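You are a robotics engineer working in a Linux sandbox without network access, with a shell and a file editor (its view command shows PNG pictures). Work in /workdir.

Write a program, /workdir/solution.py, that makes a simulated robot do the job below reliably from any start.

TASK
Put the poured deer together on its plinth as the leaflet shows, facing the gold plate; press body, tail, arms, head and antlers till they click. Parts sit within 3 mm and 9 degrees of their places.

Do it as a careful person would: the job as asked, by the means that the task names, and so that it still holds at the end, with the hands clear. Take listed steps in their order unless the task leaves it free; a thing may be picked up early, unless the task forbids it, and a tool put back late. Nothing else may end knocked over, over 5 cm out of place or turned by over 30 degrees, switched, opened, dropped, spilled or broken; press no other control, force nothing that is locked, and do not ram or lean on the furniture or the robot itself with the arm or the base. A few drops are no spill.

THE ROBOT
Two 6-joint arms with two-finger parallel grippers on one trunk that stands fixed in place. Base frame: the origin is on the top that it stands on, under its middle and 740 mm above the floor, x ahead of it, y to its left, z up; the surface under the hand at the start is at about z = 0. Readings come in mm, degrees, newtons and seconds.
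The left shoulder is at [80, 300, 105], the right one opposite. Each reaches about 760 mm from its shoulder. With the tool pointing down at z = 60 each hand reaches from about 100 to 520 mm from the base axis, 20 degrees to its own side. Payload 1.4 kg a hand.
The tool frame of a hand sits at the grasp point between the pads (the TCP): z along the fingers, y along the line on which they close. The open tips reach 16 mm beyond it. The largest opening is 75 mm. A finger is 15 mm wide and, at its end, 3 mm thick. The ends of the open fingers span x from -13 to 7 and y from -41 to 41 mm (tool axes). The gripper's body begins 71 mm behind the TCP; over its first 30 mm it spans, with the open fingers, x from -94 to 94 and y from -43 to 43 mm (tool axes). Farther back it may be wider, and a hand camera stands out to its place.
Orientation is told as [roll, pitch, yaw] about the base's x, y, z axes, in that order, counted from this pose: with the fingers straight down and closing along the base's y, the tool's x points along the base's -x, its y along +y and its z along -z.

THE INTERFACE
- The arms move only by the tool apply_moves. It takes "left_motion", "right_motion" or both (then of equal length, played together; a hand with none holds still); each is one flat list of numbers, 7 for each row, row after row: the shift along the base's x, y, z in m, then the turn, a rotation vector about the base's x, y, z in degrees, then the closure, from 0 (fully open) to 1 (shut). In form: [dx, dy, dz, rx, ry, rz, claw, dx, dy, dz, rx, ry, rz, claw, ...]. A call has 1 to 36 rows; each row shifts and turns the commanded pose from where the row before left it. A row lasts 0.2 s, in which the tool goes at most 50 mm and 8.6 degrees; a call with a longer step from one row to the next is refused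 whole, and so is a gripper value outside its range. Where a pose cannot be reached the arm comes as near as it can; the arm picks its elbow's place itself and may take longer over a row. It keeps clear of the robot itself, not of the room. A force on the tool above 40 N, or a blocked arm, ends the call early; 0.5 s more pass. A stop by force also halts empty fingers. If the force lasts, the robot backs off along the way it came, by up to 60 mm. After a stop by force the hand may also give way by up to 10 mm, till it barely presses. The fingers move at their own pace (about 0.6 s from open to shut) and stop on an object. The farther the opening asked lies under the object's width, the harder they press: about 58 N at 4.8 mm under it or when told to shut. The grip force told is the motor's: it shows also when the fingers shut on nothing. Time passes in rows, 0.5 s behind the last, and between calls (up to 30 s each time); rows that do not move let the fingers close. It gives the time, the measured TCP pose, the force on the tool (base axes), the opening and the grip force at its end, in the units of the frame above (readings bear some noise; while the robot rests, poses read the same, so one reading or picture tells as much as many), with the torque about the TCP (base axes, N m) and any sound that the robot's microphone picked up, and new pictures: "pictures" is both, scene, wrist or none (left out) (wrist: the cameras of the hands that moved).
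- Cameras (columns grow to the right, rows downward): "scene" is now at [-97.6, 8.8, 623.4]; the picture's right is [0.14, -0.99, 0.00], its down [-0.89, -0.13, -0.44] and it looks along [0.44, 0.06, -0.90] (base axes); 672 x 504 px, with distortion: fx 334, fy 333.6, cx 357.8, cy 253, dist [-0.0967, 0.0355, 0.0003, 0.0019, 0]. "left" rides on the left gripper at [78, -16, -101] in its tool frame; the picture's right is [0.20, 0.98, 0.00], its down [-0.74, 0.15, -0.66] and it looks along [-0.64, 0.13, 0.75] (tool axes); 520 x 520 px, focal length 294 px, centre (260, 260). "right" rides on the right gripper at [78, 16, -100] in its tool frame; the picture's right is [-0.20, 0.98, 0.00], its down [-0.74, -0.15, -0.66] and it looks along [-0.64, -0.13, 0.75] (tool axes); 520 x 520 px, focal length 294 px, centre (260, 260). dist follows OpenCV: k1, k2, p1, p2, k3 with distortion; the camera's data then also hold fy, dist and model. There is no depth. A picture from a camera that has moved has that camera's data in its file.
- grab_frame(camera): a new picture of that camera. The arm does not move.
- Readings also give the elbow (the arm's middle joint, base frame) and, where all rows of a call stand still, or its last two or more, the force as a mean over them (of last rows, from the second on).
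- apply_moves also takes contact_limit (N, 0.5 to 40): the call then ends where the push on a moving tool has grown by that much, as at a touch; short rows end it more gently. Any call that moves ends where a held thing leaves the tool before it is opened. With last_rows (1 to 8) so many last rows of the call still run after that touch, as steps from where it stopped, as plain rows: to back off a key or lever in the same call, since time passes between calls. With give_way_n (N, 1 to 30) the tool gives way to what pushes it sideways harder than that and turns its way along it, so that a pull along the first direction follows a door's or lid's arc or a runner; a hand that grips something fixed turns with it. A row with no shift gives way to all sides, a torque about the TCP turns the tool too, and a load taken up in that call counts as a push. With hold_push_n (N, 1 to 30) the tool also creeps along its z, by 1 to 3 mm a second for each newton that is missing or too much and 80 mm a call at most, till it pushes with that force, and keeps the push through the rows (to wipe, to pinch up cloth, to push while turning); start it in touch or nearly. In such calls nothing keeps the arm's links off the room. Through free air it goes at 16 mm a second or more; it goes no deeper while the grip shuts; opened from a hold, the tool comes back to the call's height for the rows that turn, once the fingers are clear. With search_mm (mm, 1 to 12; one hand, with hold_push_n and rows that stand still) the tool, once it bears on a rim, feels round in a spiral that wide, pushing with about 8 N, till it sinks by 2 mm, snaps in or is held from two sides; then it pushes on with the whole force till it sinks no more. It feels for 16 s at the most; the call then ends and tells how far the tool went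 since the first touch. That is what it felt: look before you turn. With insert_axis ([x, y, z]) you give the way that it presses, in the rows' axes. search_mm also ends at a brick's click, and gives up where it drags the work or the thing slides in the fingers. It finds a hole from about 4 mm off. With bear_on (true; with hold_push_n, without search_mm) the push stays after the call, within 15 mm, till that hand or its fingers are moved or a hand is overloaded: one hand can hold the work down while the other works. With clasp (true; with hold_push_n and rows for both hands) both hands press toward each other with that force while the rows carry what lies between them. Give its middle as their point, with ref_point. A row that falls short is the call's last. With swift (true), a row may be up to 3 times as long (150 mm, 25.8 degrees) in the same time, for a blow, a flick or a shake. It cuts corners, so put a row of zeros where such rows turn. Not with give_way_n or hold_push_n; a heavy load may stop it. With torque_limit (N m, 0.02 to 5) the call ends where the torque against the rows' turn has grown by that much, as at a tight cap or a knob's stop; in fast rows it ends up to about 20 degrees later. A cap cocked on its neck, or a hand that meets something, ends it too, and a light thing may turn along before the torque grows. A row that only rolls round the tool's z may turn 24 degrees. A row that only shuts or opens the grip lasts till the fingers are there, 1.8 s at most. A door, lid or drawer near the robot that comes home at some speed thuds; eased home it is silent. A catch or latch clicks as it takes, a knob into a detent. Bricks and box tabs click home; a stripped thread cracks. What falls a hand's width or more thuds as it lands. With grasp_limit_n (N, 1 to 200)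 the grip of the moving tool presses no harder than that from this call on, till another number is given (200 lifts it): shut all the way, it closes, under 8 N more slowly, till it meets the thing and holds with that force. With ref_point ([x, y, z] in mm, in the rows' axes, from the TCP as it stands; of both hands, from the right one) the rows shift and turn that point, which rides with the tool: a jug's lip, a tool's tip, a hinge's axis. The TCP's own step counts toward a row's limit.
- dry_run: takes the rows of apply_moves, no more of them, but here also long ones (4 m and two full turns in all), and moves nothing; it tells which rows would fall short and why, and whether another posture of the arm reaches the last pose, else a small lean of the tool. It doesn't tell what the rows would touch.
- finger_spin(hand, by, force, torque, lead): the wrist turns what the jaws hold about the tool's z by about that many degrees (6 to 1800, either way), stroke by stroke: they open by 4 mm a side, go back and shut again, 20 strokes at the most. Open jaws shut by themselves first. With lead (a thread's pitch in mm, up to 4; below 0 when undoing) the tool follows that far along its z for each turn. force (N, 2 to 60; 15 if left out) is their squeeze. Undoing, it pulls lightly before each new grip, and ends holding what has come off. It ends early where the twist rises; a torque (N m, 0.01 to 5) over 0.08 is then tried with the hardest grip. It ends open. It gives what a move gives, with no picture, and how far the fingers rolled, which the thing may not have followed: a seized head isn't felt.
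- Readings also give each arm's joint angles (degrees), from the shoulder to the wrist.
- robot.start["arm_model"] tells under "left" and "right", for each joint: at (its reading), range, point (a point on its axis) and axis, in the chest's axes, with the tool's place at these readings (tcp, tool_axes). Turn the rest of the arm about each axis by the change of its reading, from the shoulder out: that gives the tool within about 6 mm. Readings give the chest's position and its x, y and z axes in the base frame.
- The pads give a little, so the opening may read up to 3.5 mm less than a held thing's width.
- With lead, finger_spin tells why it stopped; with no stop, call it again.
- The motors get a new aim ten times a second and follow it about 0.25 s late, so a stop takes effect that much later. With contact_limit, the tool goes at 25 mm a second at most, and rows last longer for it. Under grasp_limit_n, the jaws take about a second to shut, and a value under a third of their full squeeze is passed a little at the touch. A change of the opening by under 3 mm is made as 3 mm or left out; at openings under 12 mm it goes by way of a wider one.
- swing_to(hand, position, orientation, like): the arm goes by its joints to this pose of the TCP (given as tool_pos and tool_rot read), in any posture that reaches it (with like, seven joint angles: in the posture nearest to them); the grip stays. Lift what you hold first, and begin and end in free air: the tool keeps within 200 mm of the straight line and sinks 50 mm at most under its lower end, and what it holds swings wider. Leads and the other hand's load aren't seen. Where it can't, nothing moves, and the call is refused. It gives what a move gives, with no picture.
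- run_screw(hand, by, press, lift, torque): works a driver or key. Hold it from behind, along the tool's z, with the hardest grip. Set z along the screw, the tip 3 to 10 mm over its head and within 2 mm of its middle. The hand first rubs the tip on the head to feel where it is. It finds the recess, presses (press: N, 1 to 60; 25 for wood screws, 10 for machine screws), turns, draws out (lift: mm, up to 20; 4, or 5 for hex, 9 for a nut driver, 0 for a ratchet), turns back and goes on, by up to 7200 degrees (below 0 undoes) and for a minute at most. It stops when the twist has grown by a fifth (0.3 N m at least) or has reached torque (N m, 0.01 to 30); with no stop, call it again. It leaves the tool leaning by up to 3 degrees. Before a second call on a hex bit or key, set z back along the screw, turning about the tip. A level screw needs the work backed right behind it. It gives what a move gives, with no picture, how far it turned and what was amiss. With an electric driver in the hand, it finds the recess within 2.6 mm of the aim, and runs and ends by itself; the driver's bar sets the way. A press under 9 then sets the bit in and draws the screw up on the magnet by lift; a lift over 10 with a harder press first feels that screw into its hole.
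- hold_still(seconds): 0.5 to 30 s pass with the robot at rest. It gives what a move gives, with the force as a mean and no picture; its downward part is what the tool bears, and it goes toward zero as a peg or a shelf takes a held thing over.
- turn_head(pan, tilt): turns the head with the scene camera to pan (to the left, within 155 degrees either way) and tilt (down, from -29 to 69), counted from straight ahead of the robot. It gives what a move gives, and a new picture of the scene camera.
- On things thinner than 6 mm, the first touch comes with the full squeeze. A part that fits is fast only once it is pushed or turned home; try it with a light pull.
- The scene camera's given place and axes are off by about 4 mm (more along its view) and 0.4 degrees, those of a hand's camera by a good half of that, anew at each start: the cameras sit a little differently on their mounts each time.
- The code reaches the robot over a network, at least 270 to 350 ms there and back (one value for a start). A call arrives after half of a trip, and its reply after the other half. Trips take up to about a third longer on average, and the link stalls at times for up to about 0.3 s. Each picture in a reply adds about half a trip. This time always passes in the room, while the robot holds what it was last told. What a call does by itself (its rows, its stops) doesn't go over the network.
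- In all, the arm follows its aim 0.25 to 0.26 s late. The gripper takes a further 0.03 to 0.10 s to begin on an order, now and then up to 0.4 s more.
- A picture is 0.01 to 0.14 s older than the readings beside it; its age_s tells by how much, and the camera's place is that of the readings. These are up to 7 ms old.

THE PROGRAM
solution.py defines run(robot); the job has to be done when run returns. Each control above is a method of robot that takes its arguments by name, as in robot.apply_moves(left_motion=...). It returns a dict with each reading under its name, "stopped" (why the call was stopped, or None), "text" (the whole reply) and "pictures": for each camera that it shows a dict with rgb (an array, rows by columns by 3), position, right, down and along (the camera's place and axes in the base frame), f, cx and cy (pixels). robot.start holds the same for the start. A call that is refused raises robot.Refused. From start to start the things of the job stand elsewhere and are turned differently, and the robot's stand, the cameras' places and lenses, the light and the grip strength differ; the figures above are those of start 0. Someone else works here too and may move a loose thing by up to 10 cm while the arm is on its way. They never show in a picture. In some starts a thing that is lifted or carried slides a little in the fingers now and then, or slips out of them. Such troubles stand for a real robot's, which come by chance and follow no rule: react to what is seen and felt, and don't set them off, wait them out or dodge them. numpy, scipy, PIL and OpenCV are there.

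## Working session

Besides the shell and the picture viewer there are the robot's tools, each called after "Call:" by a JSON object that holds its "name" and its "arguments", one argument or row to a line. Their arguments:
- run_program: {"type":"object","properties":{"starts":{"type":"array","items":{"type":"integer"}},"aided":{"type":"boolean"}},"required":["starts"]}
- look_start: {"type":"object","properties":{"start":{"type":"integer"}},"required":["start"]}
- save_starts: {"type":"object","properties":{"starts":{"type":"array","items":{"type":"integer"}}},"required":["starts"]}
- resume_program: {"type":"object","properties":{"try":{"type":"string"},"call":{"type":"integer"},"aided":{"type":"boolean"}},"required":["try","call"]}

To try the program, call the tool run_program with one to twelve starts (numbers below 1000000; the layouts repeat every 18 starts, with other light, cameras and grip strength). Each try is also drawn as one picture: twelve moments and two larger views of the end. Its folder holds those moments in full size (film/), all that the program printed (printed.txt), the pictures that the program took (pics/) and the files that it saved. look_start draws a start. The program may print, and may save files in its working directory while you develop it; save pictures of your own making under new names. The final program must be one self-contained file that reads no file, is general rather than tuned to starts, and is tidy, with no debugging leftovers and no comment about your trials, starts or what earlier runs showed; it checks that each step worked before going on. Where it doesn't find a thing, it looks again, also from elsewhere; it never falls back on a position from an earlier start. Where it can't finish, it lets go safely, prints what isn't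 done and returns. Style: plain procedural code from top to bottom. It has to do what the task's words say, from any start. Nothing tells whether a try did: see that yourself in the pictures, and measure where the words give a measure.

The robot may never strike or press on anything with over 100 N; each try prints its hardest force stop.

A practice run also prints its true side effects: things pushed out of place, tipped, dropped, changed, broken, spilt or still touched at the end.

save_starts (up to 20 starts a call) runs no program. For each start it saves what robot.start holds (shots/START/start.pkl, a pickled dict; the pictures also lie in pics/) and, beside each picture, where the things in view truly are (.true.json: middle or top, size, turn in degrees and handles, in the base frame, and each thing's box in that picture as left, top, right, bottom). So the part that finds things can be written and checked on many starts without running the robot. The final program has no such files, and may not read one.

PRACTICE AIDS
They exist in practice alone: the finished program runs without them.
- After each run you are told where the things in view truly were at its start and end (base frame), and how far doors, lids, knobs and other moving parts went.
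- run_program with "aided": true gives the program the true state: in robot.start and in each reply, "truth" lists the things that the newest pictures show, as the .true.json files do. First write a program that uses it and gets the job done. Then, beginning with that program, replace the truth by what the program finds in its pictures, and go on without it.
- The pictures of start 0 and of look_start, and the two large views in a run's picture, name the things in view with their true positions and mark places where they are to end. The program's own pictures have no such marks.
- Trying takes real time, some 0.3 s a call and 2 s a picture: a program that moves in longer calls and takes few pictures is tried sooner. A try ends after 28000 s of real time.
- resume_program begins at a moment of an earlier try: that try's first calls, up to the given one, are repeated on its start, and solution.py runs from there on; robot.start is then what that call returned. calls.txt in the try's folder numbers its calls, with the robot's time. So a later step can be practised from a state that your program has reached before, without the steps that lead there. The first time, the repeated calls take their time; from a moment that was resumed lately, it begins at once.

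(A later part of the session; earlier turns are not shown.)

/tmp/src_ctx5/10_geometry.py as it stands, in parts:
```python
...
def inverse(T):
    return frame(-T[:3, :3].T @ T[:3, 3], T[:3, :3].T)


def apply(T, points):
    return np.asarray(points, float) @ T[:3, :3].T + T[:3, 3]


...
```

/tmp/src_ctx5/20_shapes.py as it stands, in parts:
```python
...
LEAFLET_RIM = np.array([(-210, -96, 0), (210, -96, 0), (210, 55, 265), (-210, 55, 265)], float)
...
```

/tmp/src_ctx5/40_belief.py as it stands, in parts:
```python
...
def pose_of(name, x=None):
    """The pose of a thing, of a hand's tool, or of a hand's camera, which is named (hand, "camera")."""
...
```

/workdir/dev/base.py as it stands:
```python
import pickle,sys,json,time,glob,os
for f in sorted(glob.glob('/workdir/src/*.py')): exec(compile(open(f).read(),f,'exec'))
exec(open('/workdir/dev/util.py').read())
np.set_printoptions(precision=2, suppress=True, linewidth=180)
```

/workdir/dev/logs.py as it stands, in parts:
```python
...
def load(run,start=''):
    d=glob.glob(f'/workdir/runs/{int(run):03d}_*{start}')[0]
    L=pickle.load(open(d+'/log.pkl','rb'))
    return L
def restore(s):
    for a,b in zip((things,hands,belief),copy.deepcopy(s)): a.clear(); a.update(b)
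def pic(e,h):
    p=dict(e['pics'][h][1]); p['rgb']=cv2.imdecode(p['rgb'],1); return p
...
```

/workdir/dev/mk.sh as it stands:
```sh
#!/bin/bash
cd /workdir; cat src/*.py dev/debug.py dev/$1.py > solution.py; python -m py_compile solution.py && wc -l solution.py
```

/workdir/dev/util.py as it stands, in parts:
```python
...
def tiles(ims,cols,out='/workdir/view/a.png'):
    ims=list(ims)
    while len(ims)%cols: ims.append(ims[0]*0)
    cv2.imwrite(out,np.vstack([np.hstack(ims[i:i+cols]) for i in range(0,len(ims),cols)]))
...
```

```bash
cd /workdir; export OMP_NUM_THREADS=1 OPENBLAS_NUM_THREADS=1; cat dev/util.py | head -40; grep -n -i -B1 -A6 "leaflet" src/20_shapes.py | head -40
```

```text
np.set_printoptions(precision=2, suppress=True, linewidth=180)
def tiles(ims,cols,out='/workdir/view/a.png'):
    ims=list(ims)
    while len(ims)%cols: ims.append(ims[0]*0)
    cv2.imwrite(out,np.vstack([np.hstack(ims[i:i+cols]) for i in range(0,len(ims),cols)]))
def crop_overlay(view,rgb,things,centre_cam,half_mm,size=390,label='',gamma=1):
    uv=project(view,np.array(centre_cam)); half=int(min(250,half_mm*view['focal'][0]/centre_cam[2]))
    x,y=np.clip(np.round(uv).astype(int),-100,700); sc=size/(2*half)
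    if gamma!=1: rgb=(255*(rgb/255.)**gamma).astype(np.uint8)
    im=cv2.copyMakeBorder(rgb[:,:,::-1],400,400,400,400,0)[y-half+400:y+half+400,x-half+400:x+half+400]
    im=cv2.resize(im,(size,size),interpolation=cv2.INTER_CUBIC)
    l=outlines(view,things,2) if things else None
    if l is not None:
        for p in l['pixel']: cv2.circle(im,tuple(np.round((p-[x-half,y-half]+0.5)*sc-0.5).astype(int).tolist()),1 if sc>1.5 else 0,(0,255,255),-1)
    if view['dist'] is None: im=im[::-1,::-1].copy()
    cv2.putText(im,label,(5,15),0,0.5,(255,255,0),1)
    return im
def truth_poses(T):
    """poses of upright things from a truth list"""
    out={}
    def cen(t,off=(0,0),z=0,dyaw=0): return standing(*t['centre'][:2],z,t['yaw']+dyaw)@frame((-off[0],-off[1],0))
    rack=[t for t in T if 'rack' in t['name']]
    for t in T:
        n=t['name']
        if 'plinth' in n: out['plinth']=cen(t)
        elif 'leg' in n: out['leg2' if 'leg1' in out else 'leg1']=cen(t)
        elif 'collar' in n: out['collar']=cen(t,(0,-4.7))
        elif 'body' in n: out['body']=cen(t,(0,5))
        elif 'head' in n: out['head']=cen(t,(0,-4.3))
        elif 'rack' in n: out['rack']=cen(t)
    return out
def start_truth(s):
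    th=[]
    for c in ['scene','left','right']:
        for x in json.load(open(f'/workdir/shots/{s}/pics/000_{c}.true.json'))['things']:
            if not any(x['centre']==y['centre'] for y in th): th.append(x)
    return th
ARM_REST={'orange arm':(np.array([[0.2,0.15,0.97,416.41],[0.96,0.16,-0.22,59.48],[-0.18,0.98,-0.11,11.46],[0,0,0,1]]),standing(408,73,0,78)),
 'green arm':(np.array([[0.05,0.05,-1,247.67],[0.99,-0.1,0.05,-172.5],[-0.1,-0.99,-0.05,10.42],[0,0,0,1]]),standing(260,-161,0,-92))}
def truth_all(T):
7-COLLAR_OVER = frame((0, 0, 12), turn((0, 180, 0)))
8:LEAFLET_RIM = np.array([(-210, -96, 0), (210, -96, 0), (210, 55, 265), (-210, 55, 265)], float)
9-
10-
11-def plinth_shape():
12-    pins = [("steel", loft((13.6, 3), (63, 3), (64.8, 1.4), at=(17 * s, 0), n=16)) for s in BOTH]
13-    return make_shape([("black", loft((0, 53), (11.5, 53), (13.6, 50.9), n=96)), *pins],
14-                      [("brass", oblong(14.1, 16, 5.4, (0, -40.6)))])
--
64-
65:def leaflet_shape():
66:    rims = [np.linspace(LEAFLET_RIM, np.roll(LEAFLET_RIM, -1, 0), 12).reshape(-1, 3) + behind for behind in (0, (0, 9, 0))]
67-    return make_shape([(None, np.vstack(rims))])
68-
69-
70-SHAPES = {
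71:    "plinth": plinth_shape(), "rack": rack_shape(), "leaflet": leaflet_shape(),
72-    "first leg": leg_shape(), "second leg": leg_shape(), "body": body_shape(), "tail": tail_shape(),
73-    "orange arm": arm_shape("orange"), "green arm": arm_shape("green"), "collar": collar_shape(), "head": head_shape(),
74-    "gold antler": antler_shape("gold"), "blue antler": antler_shape("blue"),
75-}
76-
77:# The leaflet's steps in their order: each part, what takes it, and its place on that.
78-PLACES = {
79-    "first leg": ("plinth", standing(-17, 0, 13.6)),
80-    "second leg": ("plinth", standing(17, 0, 13.6)),
81-    "body": ("plinth", standing(0, 0, 50.7)),
82-    "tail": ("body", standing(0, 30, 15.85)),
83-    "orange arm": ("body", standing(24, 0, 49)),
```

```bash
cd /workdir; export OMP_NUM_THREADS=1 OPENBLAS_NUM_THREADS=1; python - <<'E'
exec(open('/workdir/dev/logs.py').read())
ims=[]
for d in sorted(glob.glob('runs/036_*')):
    L=pickle.load(open(d+'/log.pkl','rb')); best=None
    for e in L[8:]:
        restore(e['after'])
        if 'leaflet' not in things: continue
        for h in e['pics']:
            c=apply(inverse(pose_of((h,'camera')))@pose_of('leaflet'),LEAFLET_RIM)
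            if c[:,2].min()<60: continue
            uv=c[:,:2]/c[:,2:]*294+260
            ar=cv2.contourArea(uv.astype(np.float32))*np.exp(-np.maximum(np.abs(uv-260)-260,0).sum()/60)
            if best is None or ar>best[0]: best=(ar,e,h,uv)
    _,e,h,uv=best; im=pic(e,h)['rgb'][:,:,::-1]
    dst=np.float32([(0,290),(400,290),(400,0),(0,0)])
    ims.append(cv2.warpPerspective(im,cv2.getPerspectiveTransform(uv.astype(np.float32),dst),(400,290),flags=cv2.INTER_CUBIC))
tiles(ims,4)
E
```

```text
(no output)
```

View /workdir/view/a.png

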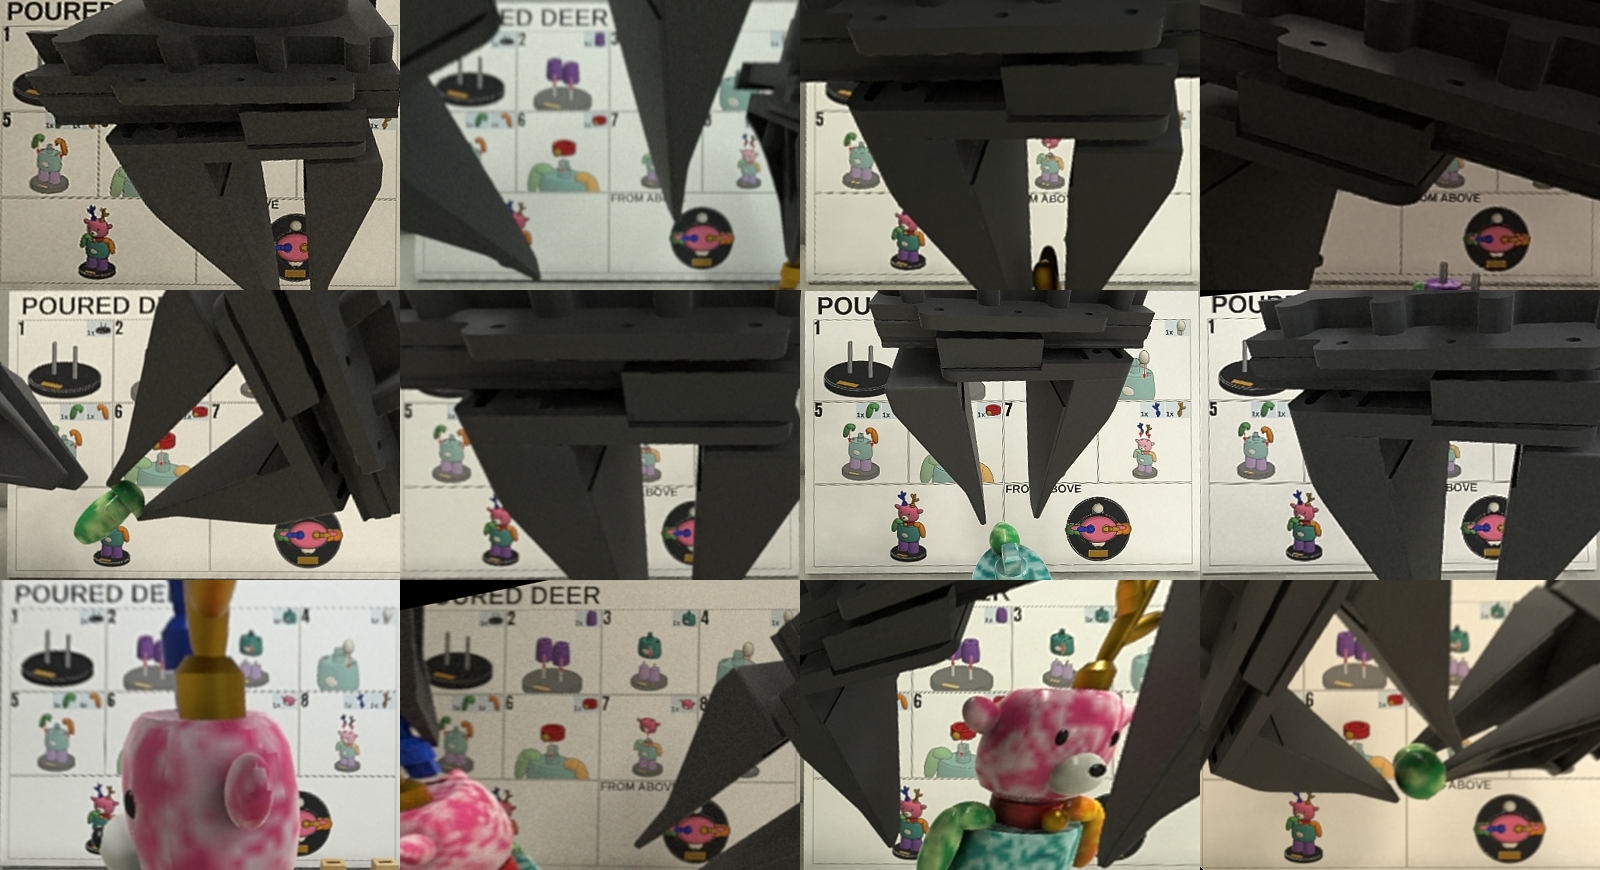

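```bash
cd /workdir; dev/mk.sh full
```

```text
2956 solution.py
```

Call:
{"name": "run_program", "arguments": {
  "starts": [216,220,202,203,204,210,212,213,214,218,208,201]
}}

```text
start 216: the program ran to its end; ended at 1340 s after 507 calls; force stops 0; side effects: none; picture: runs/037_start216/film.png
truly, at the start (base frame, mm): figure plinth middle [196.0, 44.0, 32.0], turned -109.0 degrees; deer leg middle [153.0, 228.0, 18.0], turned 179.0 degrees; deer leg middle [285.0, 173.0, 18.0], turned 28.0 degrees; bell collar middle [494.0, -184.0, 6.0], turned 89.0 degrees; deer body middle [345.0, 87.0, 37.0], turned -157.0 degrees; deer head middle [310.0, 409.0, 23.0], turned -176.0 degrees; deer tail middle [348.0, -90.0, 51.0], turned -91.0 degrees; deer arm middle [168.0, -120.0, 10.0], turned -53.0 degrees; antler middle [337.0, -48.0, 61.0], turned 179.0 degrees; deer arm middle [391.0, -327.0, 10.0], turned 111.0 degrees; antler middle [336.0, -174.0, 61.0], turned -1.0 degrees; deer leaflet middle [577.0, 189.0, 133.0], turned -79.0 degrees; figure parts rack middle [344.0, -90.0, 22.0], turned -91.0 degrees
truly, at the end (base frame, mm): figure plinth middle [200.0, 127.0, 32.0], turned -108.0 degrees; deer leg middle [205.0, 143.0, 32.0], turned 117.0 degrees; deer leg middle [195.0, 111.0, 32.0], turned -29.0 degrees; bell collar middle [195.0, 129.0, 106.0], turned -111.0 degrees; deer body middle [205.0, 125.0, 87.0], turned -109.0 degrees; deer head middle [196.0, 128.0, 135.0], turned -109.0 degrees; deer arm middle [188.0, 93.0, 89.0], turned -110.0 degrees; antler middle [194.0, 108.0, 176.0], turned -109.0 degrees; deer arm middle [212.0, 161.0, 89.0], turned -110.0 degrees; antler middle [207.0, 147.0, 176.0],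 turned -109.0 degrees
The deer is put together.

start 220: the program ran to its end; ended at 1716 s after 588 calls; force stops 0; side effects: none; picture: runs/037_start220/film.png
truly, at the start (base frame, mm): figure plinth middle [297.0, 70.0, 32.0], turned -147.0 degrees; deer leg middle [205.0, 260.0, 18.0], turned -176.0 degrees; deer leg middle [297.0, 230.0, 18.0], turned 80.0 degrees; bell collar middle [158.0, -118.0, 6.0], turned -125.0 degrees; deer body middle [128.0, 47.0, 37.0], turned 87.0 degrees; deer head middle [125.0, 178.0, 23.0], turned -167.0 degrees; deer tail middle [323.0, -149.0, 51.0], turned -72.0 degrees; deer arm middle [394.0, -333.0, 10.0], turned -81.0 degrees; antler middle [299.0, -113.0, 61.0], turned -162.0 degrees; deer arm middle [425.0, 74.0, 10.0], turned -63.0 degrees; antler middle [338.0, -233.0, 61.0], turned 18.0 degrees; figure parts rack middle [319.0, -150.0, 22.0], turned -72.0 degrees; deer leaflet middle [582.0, 111.0, 133.0], turned -90.0 degrees
truly, at the end (base frame, mm): figure plinth middle [296.0, 71.0, 32.0], turned -148.0 degrees; deer leg middle [282.0, 62.0, 32.0], turned 18.0 degrees; deer leg middle [311.0, 80.0, 32.0], turned -155.0 degrees; bell collar middle [294.0, 75.0, 106.0], turned -147.0 degrees; deer body middle [299.0, 67.0, 87.0], turned -148.0 degrees; deer head middle [294.0, 75.0, 136.0], turned -147.0 degrees; deer tail middle [314.0, 43.0, 74.0], turned -148.0 degrees; deer arm middle [266.0, 52.0, 89.0], turned -148.0 degrees; antler middle [280.0, 61.0, 176.0], turned -149.0 degrees; deer arm middle [327.0, 90.0, 89.0], turned -149.0 degrees; antler middle [314.0, 83.0, 175.0], turned -145.0 degrees
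first leg: the first leg is not where it should be
head: the right arm can't go on
The deer is put together.

start 202: the program ran to its end; ended at 1566 s after 556 calls; force stops 0; side effects: none; picture: runs/037_start202/film.png
truly, at the start (base frame, mm): figure plinth middle [297.0, 70.0, 32.0], turned -147.0 degrees; deer leg middle [205.0, 260.0, 18.0], turned -176.0 degrees; deer leg middle [297.0, 230.0, 18.0], turned 80.0 degrees; bell collar middle [158.0, -118.0, 6.0], turned -125.0 degrees; deer body middle [128.0, 47.0, 37.0], turned 87.0 degrees; deer head middle [125.0, 178.0, 23.0], turned -167.0 degrees; deer tail middle [323.0, -149.0, 51.0], turned -72.0 degrees; deer arm middle [394.0, -333.0, 10.0], turned -81.0 degrees; antler middle [299.0, -113.0, 61.0], turned -162.0 degrees; deer arm middle [425.0, 74.0, 10.0], turned -63.0 degrees; antler middle [338.0, -233.0, 61.0], turned 18.0 degrees; figure parts rack middle [319.0, -150.0, 22.0], turned -72.0 degrees; deer leaflet middle [582.0, 111.0, 133.0], turned -90.0 degrees
truly, at the end (base frame, mm): figure plinth middle [297.0, 70.0, 32.0], turned -151.0 degrees; deer leg middle [282.0, 62.0, 32.0], turned 18.0 degrees; deer leg middle [312.0, 78.0, 32.0], turned 156.0 degrees; bell collar middle [294.0, 74.0, 106.0], turned -151.0 degrees; deer body middle [299.0, 66.0, 87.0], turned -151.0 degrees; deer head middle [295.0, 74.0, 136.0], turned -152.0 degrees; deer tail middle [313.0, 41.0, 74.0], turned -152.0 degrees; deer arm middle [265.0, 53.0, 89.0], turned -153.0 degrees; antler middle [280.0, 61.0, 176.0], turned -152.0 degrees; deer arm middle [328.0, 88.0, 89.0], turned -151.0 degrees; antler middle [316.0, 80.0, 176.0], turned -151.0 degrees
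head: the right arm can't go on
The deer is put together.

start 203: the program ran to its end; ended at 226 s after 71 calls; force stops 0; side effects: none; picture: runs/037_start203/film.png
truly, at the start (base frame, mm): figure plinth middle [302.0, 137.0, 32.0], turned -95.0 degrees; deer leg middle [173.0, 225.0, 18.0], turned -47.0 degrees; deer leg middle [129.0, 431.0, 18.0], turned 48.0 degrees; bell collar middle [171.0, 305.0, 6.0], turned 159.0 degrees; deer body middle [358.0, 401.0, 37.0], turned 79.0 degrees; deer head middle [328.0, 256.0, 23.0], turned -170.0 degrees; deer tail middle [247.0, -123.0, 51.0], turned -69.0 degrees; deer arm middle [282.0, -68.0, 10.0], turned -69.0 degrees; antler middle [221.0, -88.0, 61.0], turned -159.0 degrees; deer arm middle [178.0, 46.0, 10.0], turned 17.0 degrees; antler middle [268.0, -206.0, 61.0], turned 21.0 degrees; figure parts rack middle [244.0, -125.0, 22.0], turned -69.0 degrees; deer leaflet middle [609.0, 124.0, 133.0], turned -88.0 degrees
truly, at the end (base frame, mm): figure plinth middle [302.0, 137.0, 32.0], turned -95.0 degrees; deer leg middle [173.0, 225.0, 18.0], turned -47.0 degrees; deer leg middle [129.0, 431.0, 18.0], turned 48.0 degrees; bell collar middle [171.0, 305.0, 6.0], turned 159.0 degrees; deer body middle [358.0, 401.0, 37.0], turned 79.0 degrees; deer head middle [328.0, 256.0, 23.0], turned -170.0 degrees; deer tail middle [247.0, -123.0, 51.0], turned -69.0 degrees; deer arm middle [282.0, -68.0, 10.0], turned -69.0 degrees; antler middle [221.0, -88.0, 61.0], turned -159.0 degrees; deer arm middle [178.0, 46.0, 10.0], turned 17.0 degrees; antler middle [268.0, -206.0, 61.0], turned 21.0 degrees
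Stopping: the second leg is nowhere to be seen.
Not done: first leg, second leg, body, tail, orange arm, green arm, collar, head, gold antler, blue antler.

start 204: the program ran to its end; ended at 1312 s after 486 calls; force stops 0; side effects: none; picture: runs/037_start204/film.png
truly, at the start (base frame, mm): figure plinth middle [225.0, -42.0, 32.0], turned -116.0 degrees; deer leg middle [305.0, 167.0, 18.0], turned -95.0 degrees; deer leg middle [434.0, 150.0, 18.0], turned 103.0 degrees; bell collar middle [351.0, -142.0, 6.0], turned 58.0 degrees; deer body middle [126.0, 112.0, 37.0], turned 154.0 degrees; deer head middle [465.0, 358.0, 23.0], turned 85.0 degrees; deer tail middle [449.0, -139.0, 51.0], turned -81.0 degrees; deer arm middle [307.0, 80.0, 10.0], turned -12.0 degrees; antler middle [431.0, -99.0, 61.0], turned -171.0 degrees; deer arm middle [468.0, -341.0, 10.0], turned -77.0 degrees; antler middle [450.0, -224.0, 61.0], turned 9.0 degrees; figure parts rack middle [445.0, -140.0, 22.0], turned -81.0 degrees; deer leaflet middle [645.0, 31.0, 133.0], turned -100.0 degrees
truly, at the end (base frame, mm): figure plinth middle [223.0, -40.0, 32.0], turned -116.0 degrees; deer leg middle [231.0, -25.0, 32.0], turned 11.0 degrees; deer leg middle [216.0, -56.0, 32.0], turned 22.0 degrees; bell collar middle [219.0, -39.0, 106.0], turned -110.0 degrees; deer body middle [228.0, -43.0, 87.0], turned -116.0 degrees; deer head middle [219.0, -38.0, 135.0], turned -114.0 degrees; deer tail middle [254.0, -55.0, 74.0], turned -117.0 degrees; deer arm middle [207.0, -72.0, 89.0], turned -118.0 degrees; antler middle [215.0, -58.0, 176.0], turned -115.0 degrees; deer arm middle [239.0, -8.0, 89.0], turned -116.0 degrees; antler middle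 [231.0, -21.0, 176.0], turned -113.0 degrees
The deer is put together.

start 210: the program ran to its end; ended at 1415 s after 528 calls; force stops 1, the hardest at 40 N; side effects: none; picture: runs/037_start210/film.png
truly, at the start (base frame, mm): figure plinth middle [156.0, -13.0, 32.0], turned -129.0 degrees; deer leg middle [362.0, -12.0, 18.0], turned 74.0 degrees; deer leg middle [318.0, 244.0, 18.0], turned -179.0 degrees; bell collar middle [172.0, -237.0, 6.0], turned 86.0 degrees; deer body middle [221.0, 177.0, 37.0], turned -109.0 degrees; deer head middle [414.0, 275.0, 23.0], turned 144.0 degrees; deer tail middle [385.0, -221.0, 51.0], turned -101.0 degrees; deer arm middle [408.0, 73.0, 10.0], turned 78.0 degrees; antler middle [382.0, -178.0, 61.0], turned 169.0 degrees; deer arm middle [260.0, -161.0, 10.0], turned -92.0 degrees; antler middle [357.0, -301.0, 61.0], turned -11.0 degrees; figure parts rack middle [381.0, -221.0, 22.0], turned -101.0 degrees; deer leaflet middle [598.0, -53.0, 133.0], turned -85.0 degrees
truly, at the end (base frame, mm): figure plinth middle [154.0, -16.0, 32.0], turned -131.0 degrees; deer leg middle [143.0, -28.0, 32.0], turned 32.0 degrees; deer leg middle [166.0, -3.0, 32.0], turned 112.0 degrees; bell collar middle [151.0, -12.0, 106.0], turned -130.0 degrees; deer body middle [158.0, -19.0, 87.0], turned -131.0 degrees; deer head middle [152.0, -12.0, 136.0], turned -130.0 degrees; deer tail middle [180.0, -38.0, 74.0], turned -132.0 degrees; deer arm middle [131.0, -42.0, 89.0], turned -132.0 degrees; antler middle [143.0, -29.0, 177.0], turned -129.0 degrees; deer arm middle [178.0, 11.0, 89.0], turned -131.0 degrees; antler middle [169.0, 2.0, 175.0], turned -130.0 degrees
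The deer is put together.

start 212: the program ran to its end; ended at 1507 s after 551 calls; force stops 0; side effects: none; picture: runs/037_start212/film.png
truly, at the start (base frame, mm): figure plinth middle [377.0, 95.0, 32.0], turned -167.0 degrees; deer leg middle [127.0, -8.0, 18.0], turned 115.0 degrees; deer leg middle [325.0, -11.0, 18.0], turned -63.0 degrees; bell collar middle [169.0, -175.0, 6.0], turned 44.0 degrees; deer body middle [352.0, 247.0, 37.0], turned 46.0 degrees; deer head middle [338.0, 370.0, 23.0], turned 60.0 degrees; deer tail middle [338.0, -178.0, 51.0], turned -69.0 degrees; deer arm middle [194.0, 26.0, 10.0], turned 54.0 degrees; antler middle [312.0, -143.0, 61.0], turned -159.0 degrees; deer arm middle [405.0, -177.0, 8.0], turned 112.0 degrees; antler middle [358.0, -261.0, 61.0], turned 21.0 degrees; figure parts rack middle [334.0, -180.0, 22.0], turned -69.0 degrees; deer leaflet middle [618.0, 88.0, 133.0], turned -88.0 degrees
truly, at the end (base frame, mm): figure plinth middle [375.0, 93.0, 32.0], turned -169.0 degrees; deer leg middle [359.0, 89.0, 32.0], turned 38.0 degrees; bell collar middle [374.0, 97.0, 106.0], turned -168.0 degrees; deer body middle [376.0, 88.0, 87.0], turned -169.0 degrees; deer head middle [375.0, 97.0, 136.0], turned -168.0 degrees; deer tail middle [382.0, 60.0, 74.0], turned -169.0 degrees; deer arm middle [340.0, 86.0, 89.0], turned -169.0 degrees; antler middle [357.0, 89.0, 177.0], turned -167.0 degrees; antler middle [397.0, 98.0, 175.0], turned -167.0 degrees
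The deer is put together.

start 213: the program ran to its end; ended at 1845 s after 664 calls; force stops 0; side effects: none; picture: runs/037_start213/film.png
truly, at the start (base frame, mm): figure plinth middle [349.0, -62.0, 32.0], turned 91.0 degrees; deer leg middle [490.0, -45.0, 18.0], turned 93.0 degrees; deer leg middle [292.0, 230.0, 18.0], turned -140.0 degrees; bell collar middle [110.0, -189.0, 6.0], turned -41.0 degrees; deer body middle [276.0, 121.0, 37.0], turned -63.0 degrees; deer head middle [178.0, -4.0, 23.0], turned 47.0 degrees; deer tail middle [408.0, -246.0, 51.0], turned -61.0 degrees; deer arm middle [481.0, -401.0, 10.0], turned 107.0 degrees; antler middle [378.0, -215.0, 61.0], turned -151.0 degrees; antler middle [439.0, -325.0, 61.0], turned 29.0 degrees; figure parts rack middle [405.0, -248.0, 22.0], turned -61.0 degrees; deer leaflet middle [645.0, -117.0, 133.0], turned -93.0 degrees
truly, at the end (base frame, mm): figure plinth middle [349.0, -61.0, 32.0], turned 91.0 degrees; deer leg middle [349.0, -44.0, 32.0], turned 166.0 degrees; deer leg middle [350.0, -78.0, 32.0], turned -124.0 degrees; bell collar middle [354.0, -61.0, 106.0], turned 90.0 degrees; deer body middle [344.0, -61.0, 87.0], turned 91.0 degrees; deer head middle [353.0, -62.0, 136.0], turned 92.0 degrees; deer tail middle [315.0, -62.0, 74.0], turned 91.0 degrees; deer arm middle [348.0, -25.0, 89.0], turned 91.0 degrees; antler middle [348.0, -42.0, 176.0], turned 94.0 degrees; deer arm middle [350.0, -97.0, 89.0], turned 92.0 degrees; antler middle [350.0, -83.0, 175.0], turned 91.0 degrees
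body: the body has slipped out of the left hand
gold antler: the gold antler has slipped out of the left hand
The deer is put together.

start 214: the program ran to its end; ended at 1467 s after 508 calls; force stops 0; side effects: none; picture: runs/037_start214/film.png
truly, at the start (base frame, mm): figure plinth middle [394.0, 94.0, 32.0], turned -90.0 degrees; deer leg middle [188.0, 263.0, 18.0], turned 22.0 degrees; deer leg middle [392.0, 335.0, 18.0], turned 98.0 degrees; bell collar middle [429.0, -28.0, 6.0], turned -48.0 degrees; deer body middle [381.0, 202.0, 37.0], turned -2.0 degrees; deer head middle [454.0, 451.0, 23.0], turned 99.0 degrees; deer tail middle [287.0, -172.0, 51.0], turned -79.0 degrees; deer arm middle [288.0, 213.0, 10.0], turned 149.0 degrees; antler middle [268.0, -133.0, 61.0], turned -169.0 degrees; deer arm middle [225.0, 115.0, 10.0], turned -4.0 degrees; antler middle [292.0, -256.0, 61.0], turned 11.0 degrees; figure parts rack middle [283.0, -173.0, 22.0], turned -79.0 degrees; deer leaflet middle [625.0, 50.0, 133.0], turned -97.0 degrees
truly, at the end (base frame, mm): figure plinth middle [395.0, 94.0, 32.0], turned -92.0 degrees; deer leg middle [394.0, 77.0, 32.0], turned -48.0 degrees; deer leg middle [395.0, 111.0, 32.0], turned -128.0 degrees; bell collar middle [390.0, 94.0, 106.0], turned -92.0 degrees; deer body middle [400.0, 93.0, 87.0], turned -92.0 degrees; deer head middle [391.0, 94.0, 136.0], turned -91.0 degrees; deer tail middle [429.0, 93.0, 74.0], turned -90.0 degrees; deer arm middle [394.0, 58.0, 89.0], turned -92.0 degrees; antler middle [395.0, 75.0, 176.0], turned -89.0 degrees; deer arm middle [396.0, 130.0, 89.0], turned -92.0 degrees; antler middle [395.0, 116.0, 175.0], turned -92.0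 degrees
second leg: the second leg is not where it should be
The deer is put together.

start 218: the program ran to its end; ended at 1850 s after 698 calls; force stops 0; side effects: none; picture: runs/037_start218/film.png
truly, at the start (base frame, mm): figure plinth middle [202.0, 221.0, 32.0], turned -161.0 degrees; deer leg middle [286.0, -54.0, 18.0], turned -26.0 degrees; deer leg middle [273.0, 14.0, 18.0], turned -159.0 degrees; bell collar middle [409.0, -58.0, 6.0], turned -35.0 degrees; deer body middle [523.0, 247.0, 37.0], turned 31.0 degrees; deer head middle [199.0, 87.0, 23.0], turned -84.0 degrees; deer tail middle [389.0, -264.0, 51.0], turned -99.0 degrees; deer arm middle [216.0, -110.0, 10.0], turned -93.0 degrees; antler middle [384.0, -221.0, 61.0], turned 171.0 degrees; deer arm middle [221.0, -222.0, 10.0], turned 144.0 degrees; antler middle [365.0, -346.0, 61.0], turned -9.0 degrees; figure parts rack middle [385.0, -264.0, 22.0], turned -99.0 degrees; deer leaflet middle [624.0, -83.0, 133.0], turned -99.0 degrees
truly, at the end (base frame, mm): figure plinth middle [241.0, 222.0, 32.0], turned 175.0 degrees; deer leg middle [224.0, 223.0, 32.0], turned -70.0 degrees; bell collar middle [242.0, 226.0, 106.0], turned 173.0 degrees; deer body middle [241.0, 217.0, 87.0], turned 176.0 degrees; deer head middle [242.0, 226.0, 135.0], turned 174.0 degrees; deer tail middle [239.0, 188.0, 74.0], turned 175.0 degrees; deer arm middle [205.0, 225.0, 89.0], turned 174.0 degrees; antler middle [221.0, 224.0, 176.0], turned 172.0 degrees; deer arm middle [277.0, 219.0, 89.0], turned 175.0 degrees; antler middle [262.0, 220.0, 176.0], turned 173.0 degrees
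The deer is put together.

start 208: the program ran to its end; ended at 1465 s after 536 calls; force stops 0; side effects: none; picture: runs/037_start208/film.png
truly, at the start (base frame, mm): figure plinth middle [204.0, 52.0, 32.0], turned 159.0 degrees; deer leg middle [384.0, 314.0, 18.0], turned -72.0 degrees; deer leg middle [423.0, 70.0, 18.0], turned 2.0 degrees; bell collar middle [227.0, -96.0, 6.0], turned -111.0 degrees; deer body middle [138.0, 209.0, 37.0], turned -167.0 degrees; deer head middle [448.0, 387.0, 23.0], turned -174.0 degrees; deer tail middle [348.0, -203.0, 51.0], turned -63.0 degrees; deer arm middle [319.0, 152.0, 10.0], turned -133.0 degrees; antler middle [319.0, -171.0, 61.0], turned -153.0 degrees; deer arm middle [228.0, -257.0, 10.0], turned 168.0 degrees; antler middle [376.0, -284.0, 61.0], turned 27.0 degrees; figure parts rack middle [345.0, -205.0, 22.0], turned -63.0 degrees; deer leaflet middle [576.0, 33.0, 133.0], turned -96.0 degrees
truly, at the end (base frame, mm): figure plinth middle [204.0, 53.0, 32.0], turned 158.0 degrees; deer leg middle [188.0, 60.0, 32.0], turned -80.0 degrees; bell collar middle [206.0, 58.0, 106.0], turned 157.0 degrees; deer body middle [202.0, 49.0, 87.0], turned 157.0 degrees; deer head middle [206.0, 57.0, 135.0], turned 158.0 degrees; deer tail middle [190.0, 22.0, 74.0], turned 156.0 degrees; deer arm middle [171.0, 68.0, 89.0], turned 156.0 degrees; antler middle [186.0, 61.0, 176.0], turned 158.0 degrees; antler middle [224.0, 45.0, 175.0], turned 159.0 degrees
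The deer is put together.

start 201: the program ran to its end; ended at 1956 s after 704 calls; force stops 0; side effects: none; picture: runs/037_start201/film.png
truly, at the start (base frame, mm): figure plinth middle [180.0, 83.0, 32.0], turned 2.0 degrees; deer leg middle [489.0, -57.0, 18.0], turned -172.0 degrees; deer leg middle [396.0, -70.0, 18.0], turned -150.0 degrees; bell collar middle [383.0, -1.0, 6.0], turned -35.0 degrees; deer body middle [510.0, 242.0, 37.0], turned 109.0 degrees; deer head middle [311.0, 356.0, 23.0], turned 159.0 degrees; deer tail middle [292.0, -172.0, 51.0], turned -96.0 degrees; deer arm middle [465.0, -321.0, 10.0], turned 153.0 degrees; antler middle [286.0, -129.0, 61.0], turned 174.0 degrees; deer arm middle [245.0, -178.0, 10.0], turned -50.0 degrees; antler middle [272.0, -254.0, 61.0], turned -6.0 degrees; figure parts rack middle [289.0, -171.0, 22.0], turned -96.0 degrees; deer leaflet middle [666.0, -35.0, 133.0], turned -91.0 degrees
truly, at the end (base frame, mm): figure plinth middle [209.0, 112.0, 32.0], turned -22.0 degrees; deer leg middle [193.0, 118.0, 32.0], turned -127.0 degrees; bell collar middle [207.0, 108.0, 106.0], turned -23.0 degrees; deer body middle [211.0, 116.0, 87.0], turned -22.0 degrees; deer head middle [207.0, 108.0, 136.0], turned -21.0 degrees; deer tail middle [221.0, 143.0, 74.0], turned -22.0 degrees; deer arm middle [242.0, 98.0, 89.0], turned -22.0 degrees; antler middle [227.0, 105.0, 176.0], turned -22.0 degrees; deer arm middle [175.0, 125.0, 89.0], turned -22.0 degrees; antler middle [188.0, 120.0, 175.0], turned -19.0 degrees
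The deer is put together.
```

```bash
cd /workdir; cut -c1-170 runs/037_start203/out.txt | tail -42; grep -h "collar" runs/037_start204/out.txt runs/036_start182/out.txt | cut -c1-150
```

```text
[3] seek plinth
[5] look l plin:87 left:92
[8] link {('left', 'plinth'): np.float64(0.96), ('right', 'plinth'): np.float64(0.98)}
[8] seek rack
[11] look r right:96 goan:76 orar:100 blan:100 tail:96 rack:89
[11] look r right:96 goan:78 blan:100 orar:100 tail:100 rack:89
[11] look r right:96 blan:100 orar:100
[11] look r right:97 orar:100 goan:80 blan:100 tail:96 rack:90
[11] seek orange arm
[13] look r right:94 blan:100 orar:100 goan:100 tail:94 rack:84
[13] seek green arm
[16] look l plin:96 left:92 grar:95 orar:100
[16] seek plinth
[18] look l plin:91 left:89 head:94
[18] seek first leg
[20] look l left:93 plin:98 file:96 head:91 coll:99
[20] seek head
[22] look l left:92 head:95 plin:95 body:92
[22] look l left:92 head:60 plin:95 body:94
[22] seek collar
[24] look l left:95 coll:100 file:92 head:87
[24] seek body
[26] look l left:95 body:99
[26] look l left:95 body:90
[26] seek second leg
[45] seek second leg
[47] clue second leg [430. 120.  18.] None
[51] FALLEN second leg False [430.  120.   10.4] up [0.0, 0.0, 1.0] tilt 0 low -7.6 None truth [] 1s
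[68] !! Stopping: the second leg is nowhere to be seen.
[71] !! Not done: first leg, second leg, body, tail, orange arm, green arm, collar, head, gold antler, blue antler.
[71] real time 277 cpu 35 MB 234
[19] seek collar
[306] plan collar right to body 2.6 pad [ 0.  0. 10.] tilt 7 7 2s
[318] grip collar [-0.2 -0.2 -0.4 -0.1  0.2  0. ] 31.4 31.3
[320] plan collar right to body 1.6 pad [-0.  0. 10.] tilt 7 7 0s
[343] left collar on body [ 0.2 -0.2  0.3  0.1  0.9  1. ]
[15] seek collar
[342] plan collar right to None 7.2 pad [ 0.  0. 10.] tilt 0 0 8s
[353] grip collar [ 0.   0.   0.6  0.  -0.2  0.1] 31.5 30.4
[355] plan collar right to None 6.5 pad [-0.  1. 11.] tilt 0 1 2s
[369] left collar on None 
[369] plan collar left to body 1.3 pad [ 0. -0. 10.] tilt 7 7 1s
[382] grip collar [ 0.1 -0.4 -0.5  0.1  0.2 -0.2] 31.5 31.3
[384] plan collar left to body 0.3 pad [ 0. -0. 10.] tilt 7 7 0s
[395] left collar on body [ 0.  -0.1  0.2  0.2  0.9  1.5]
```

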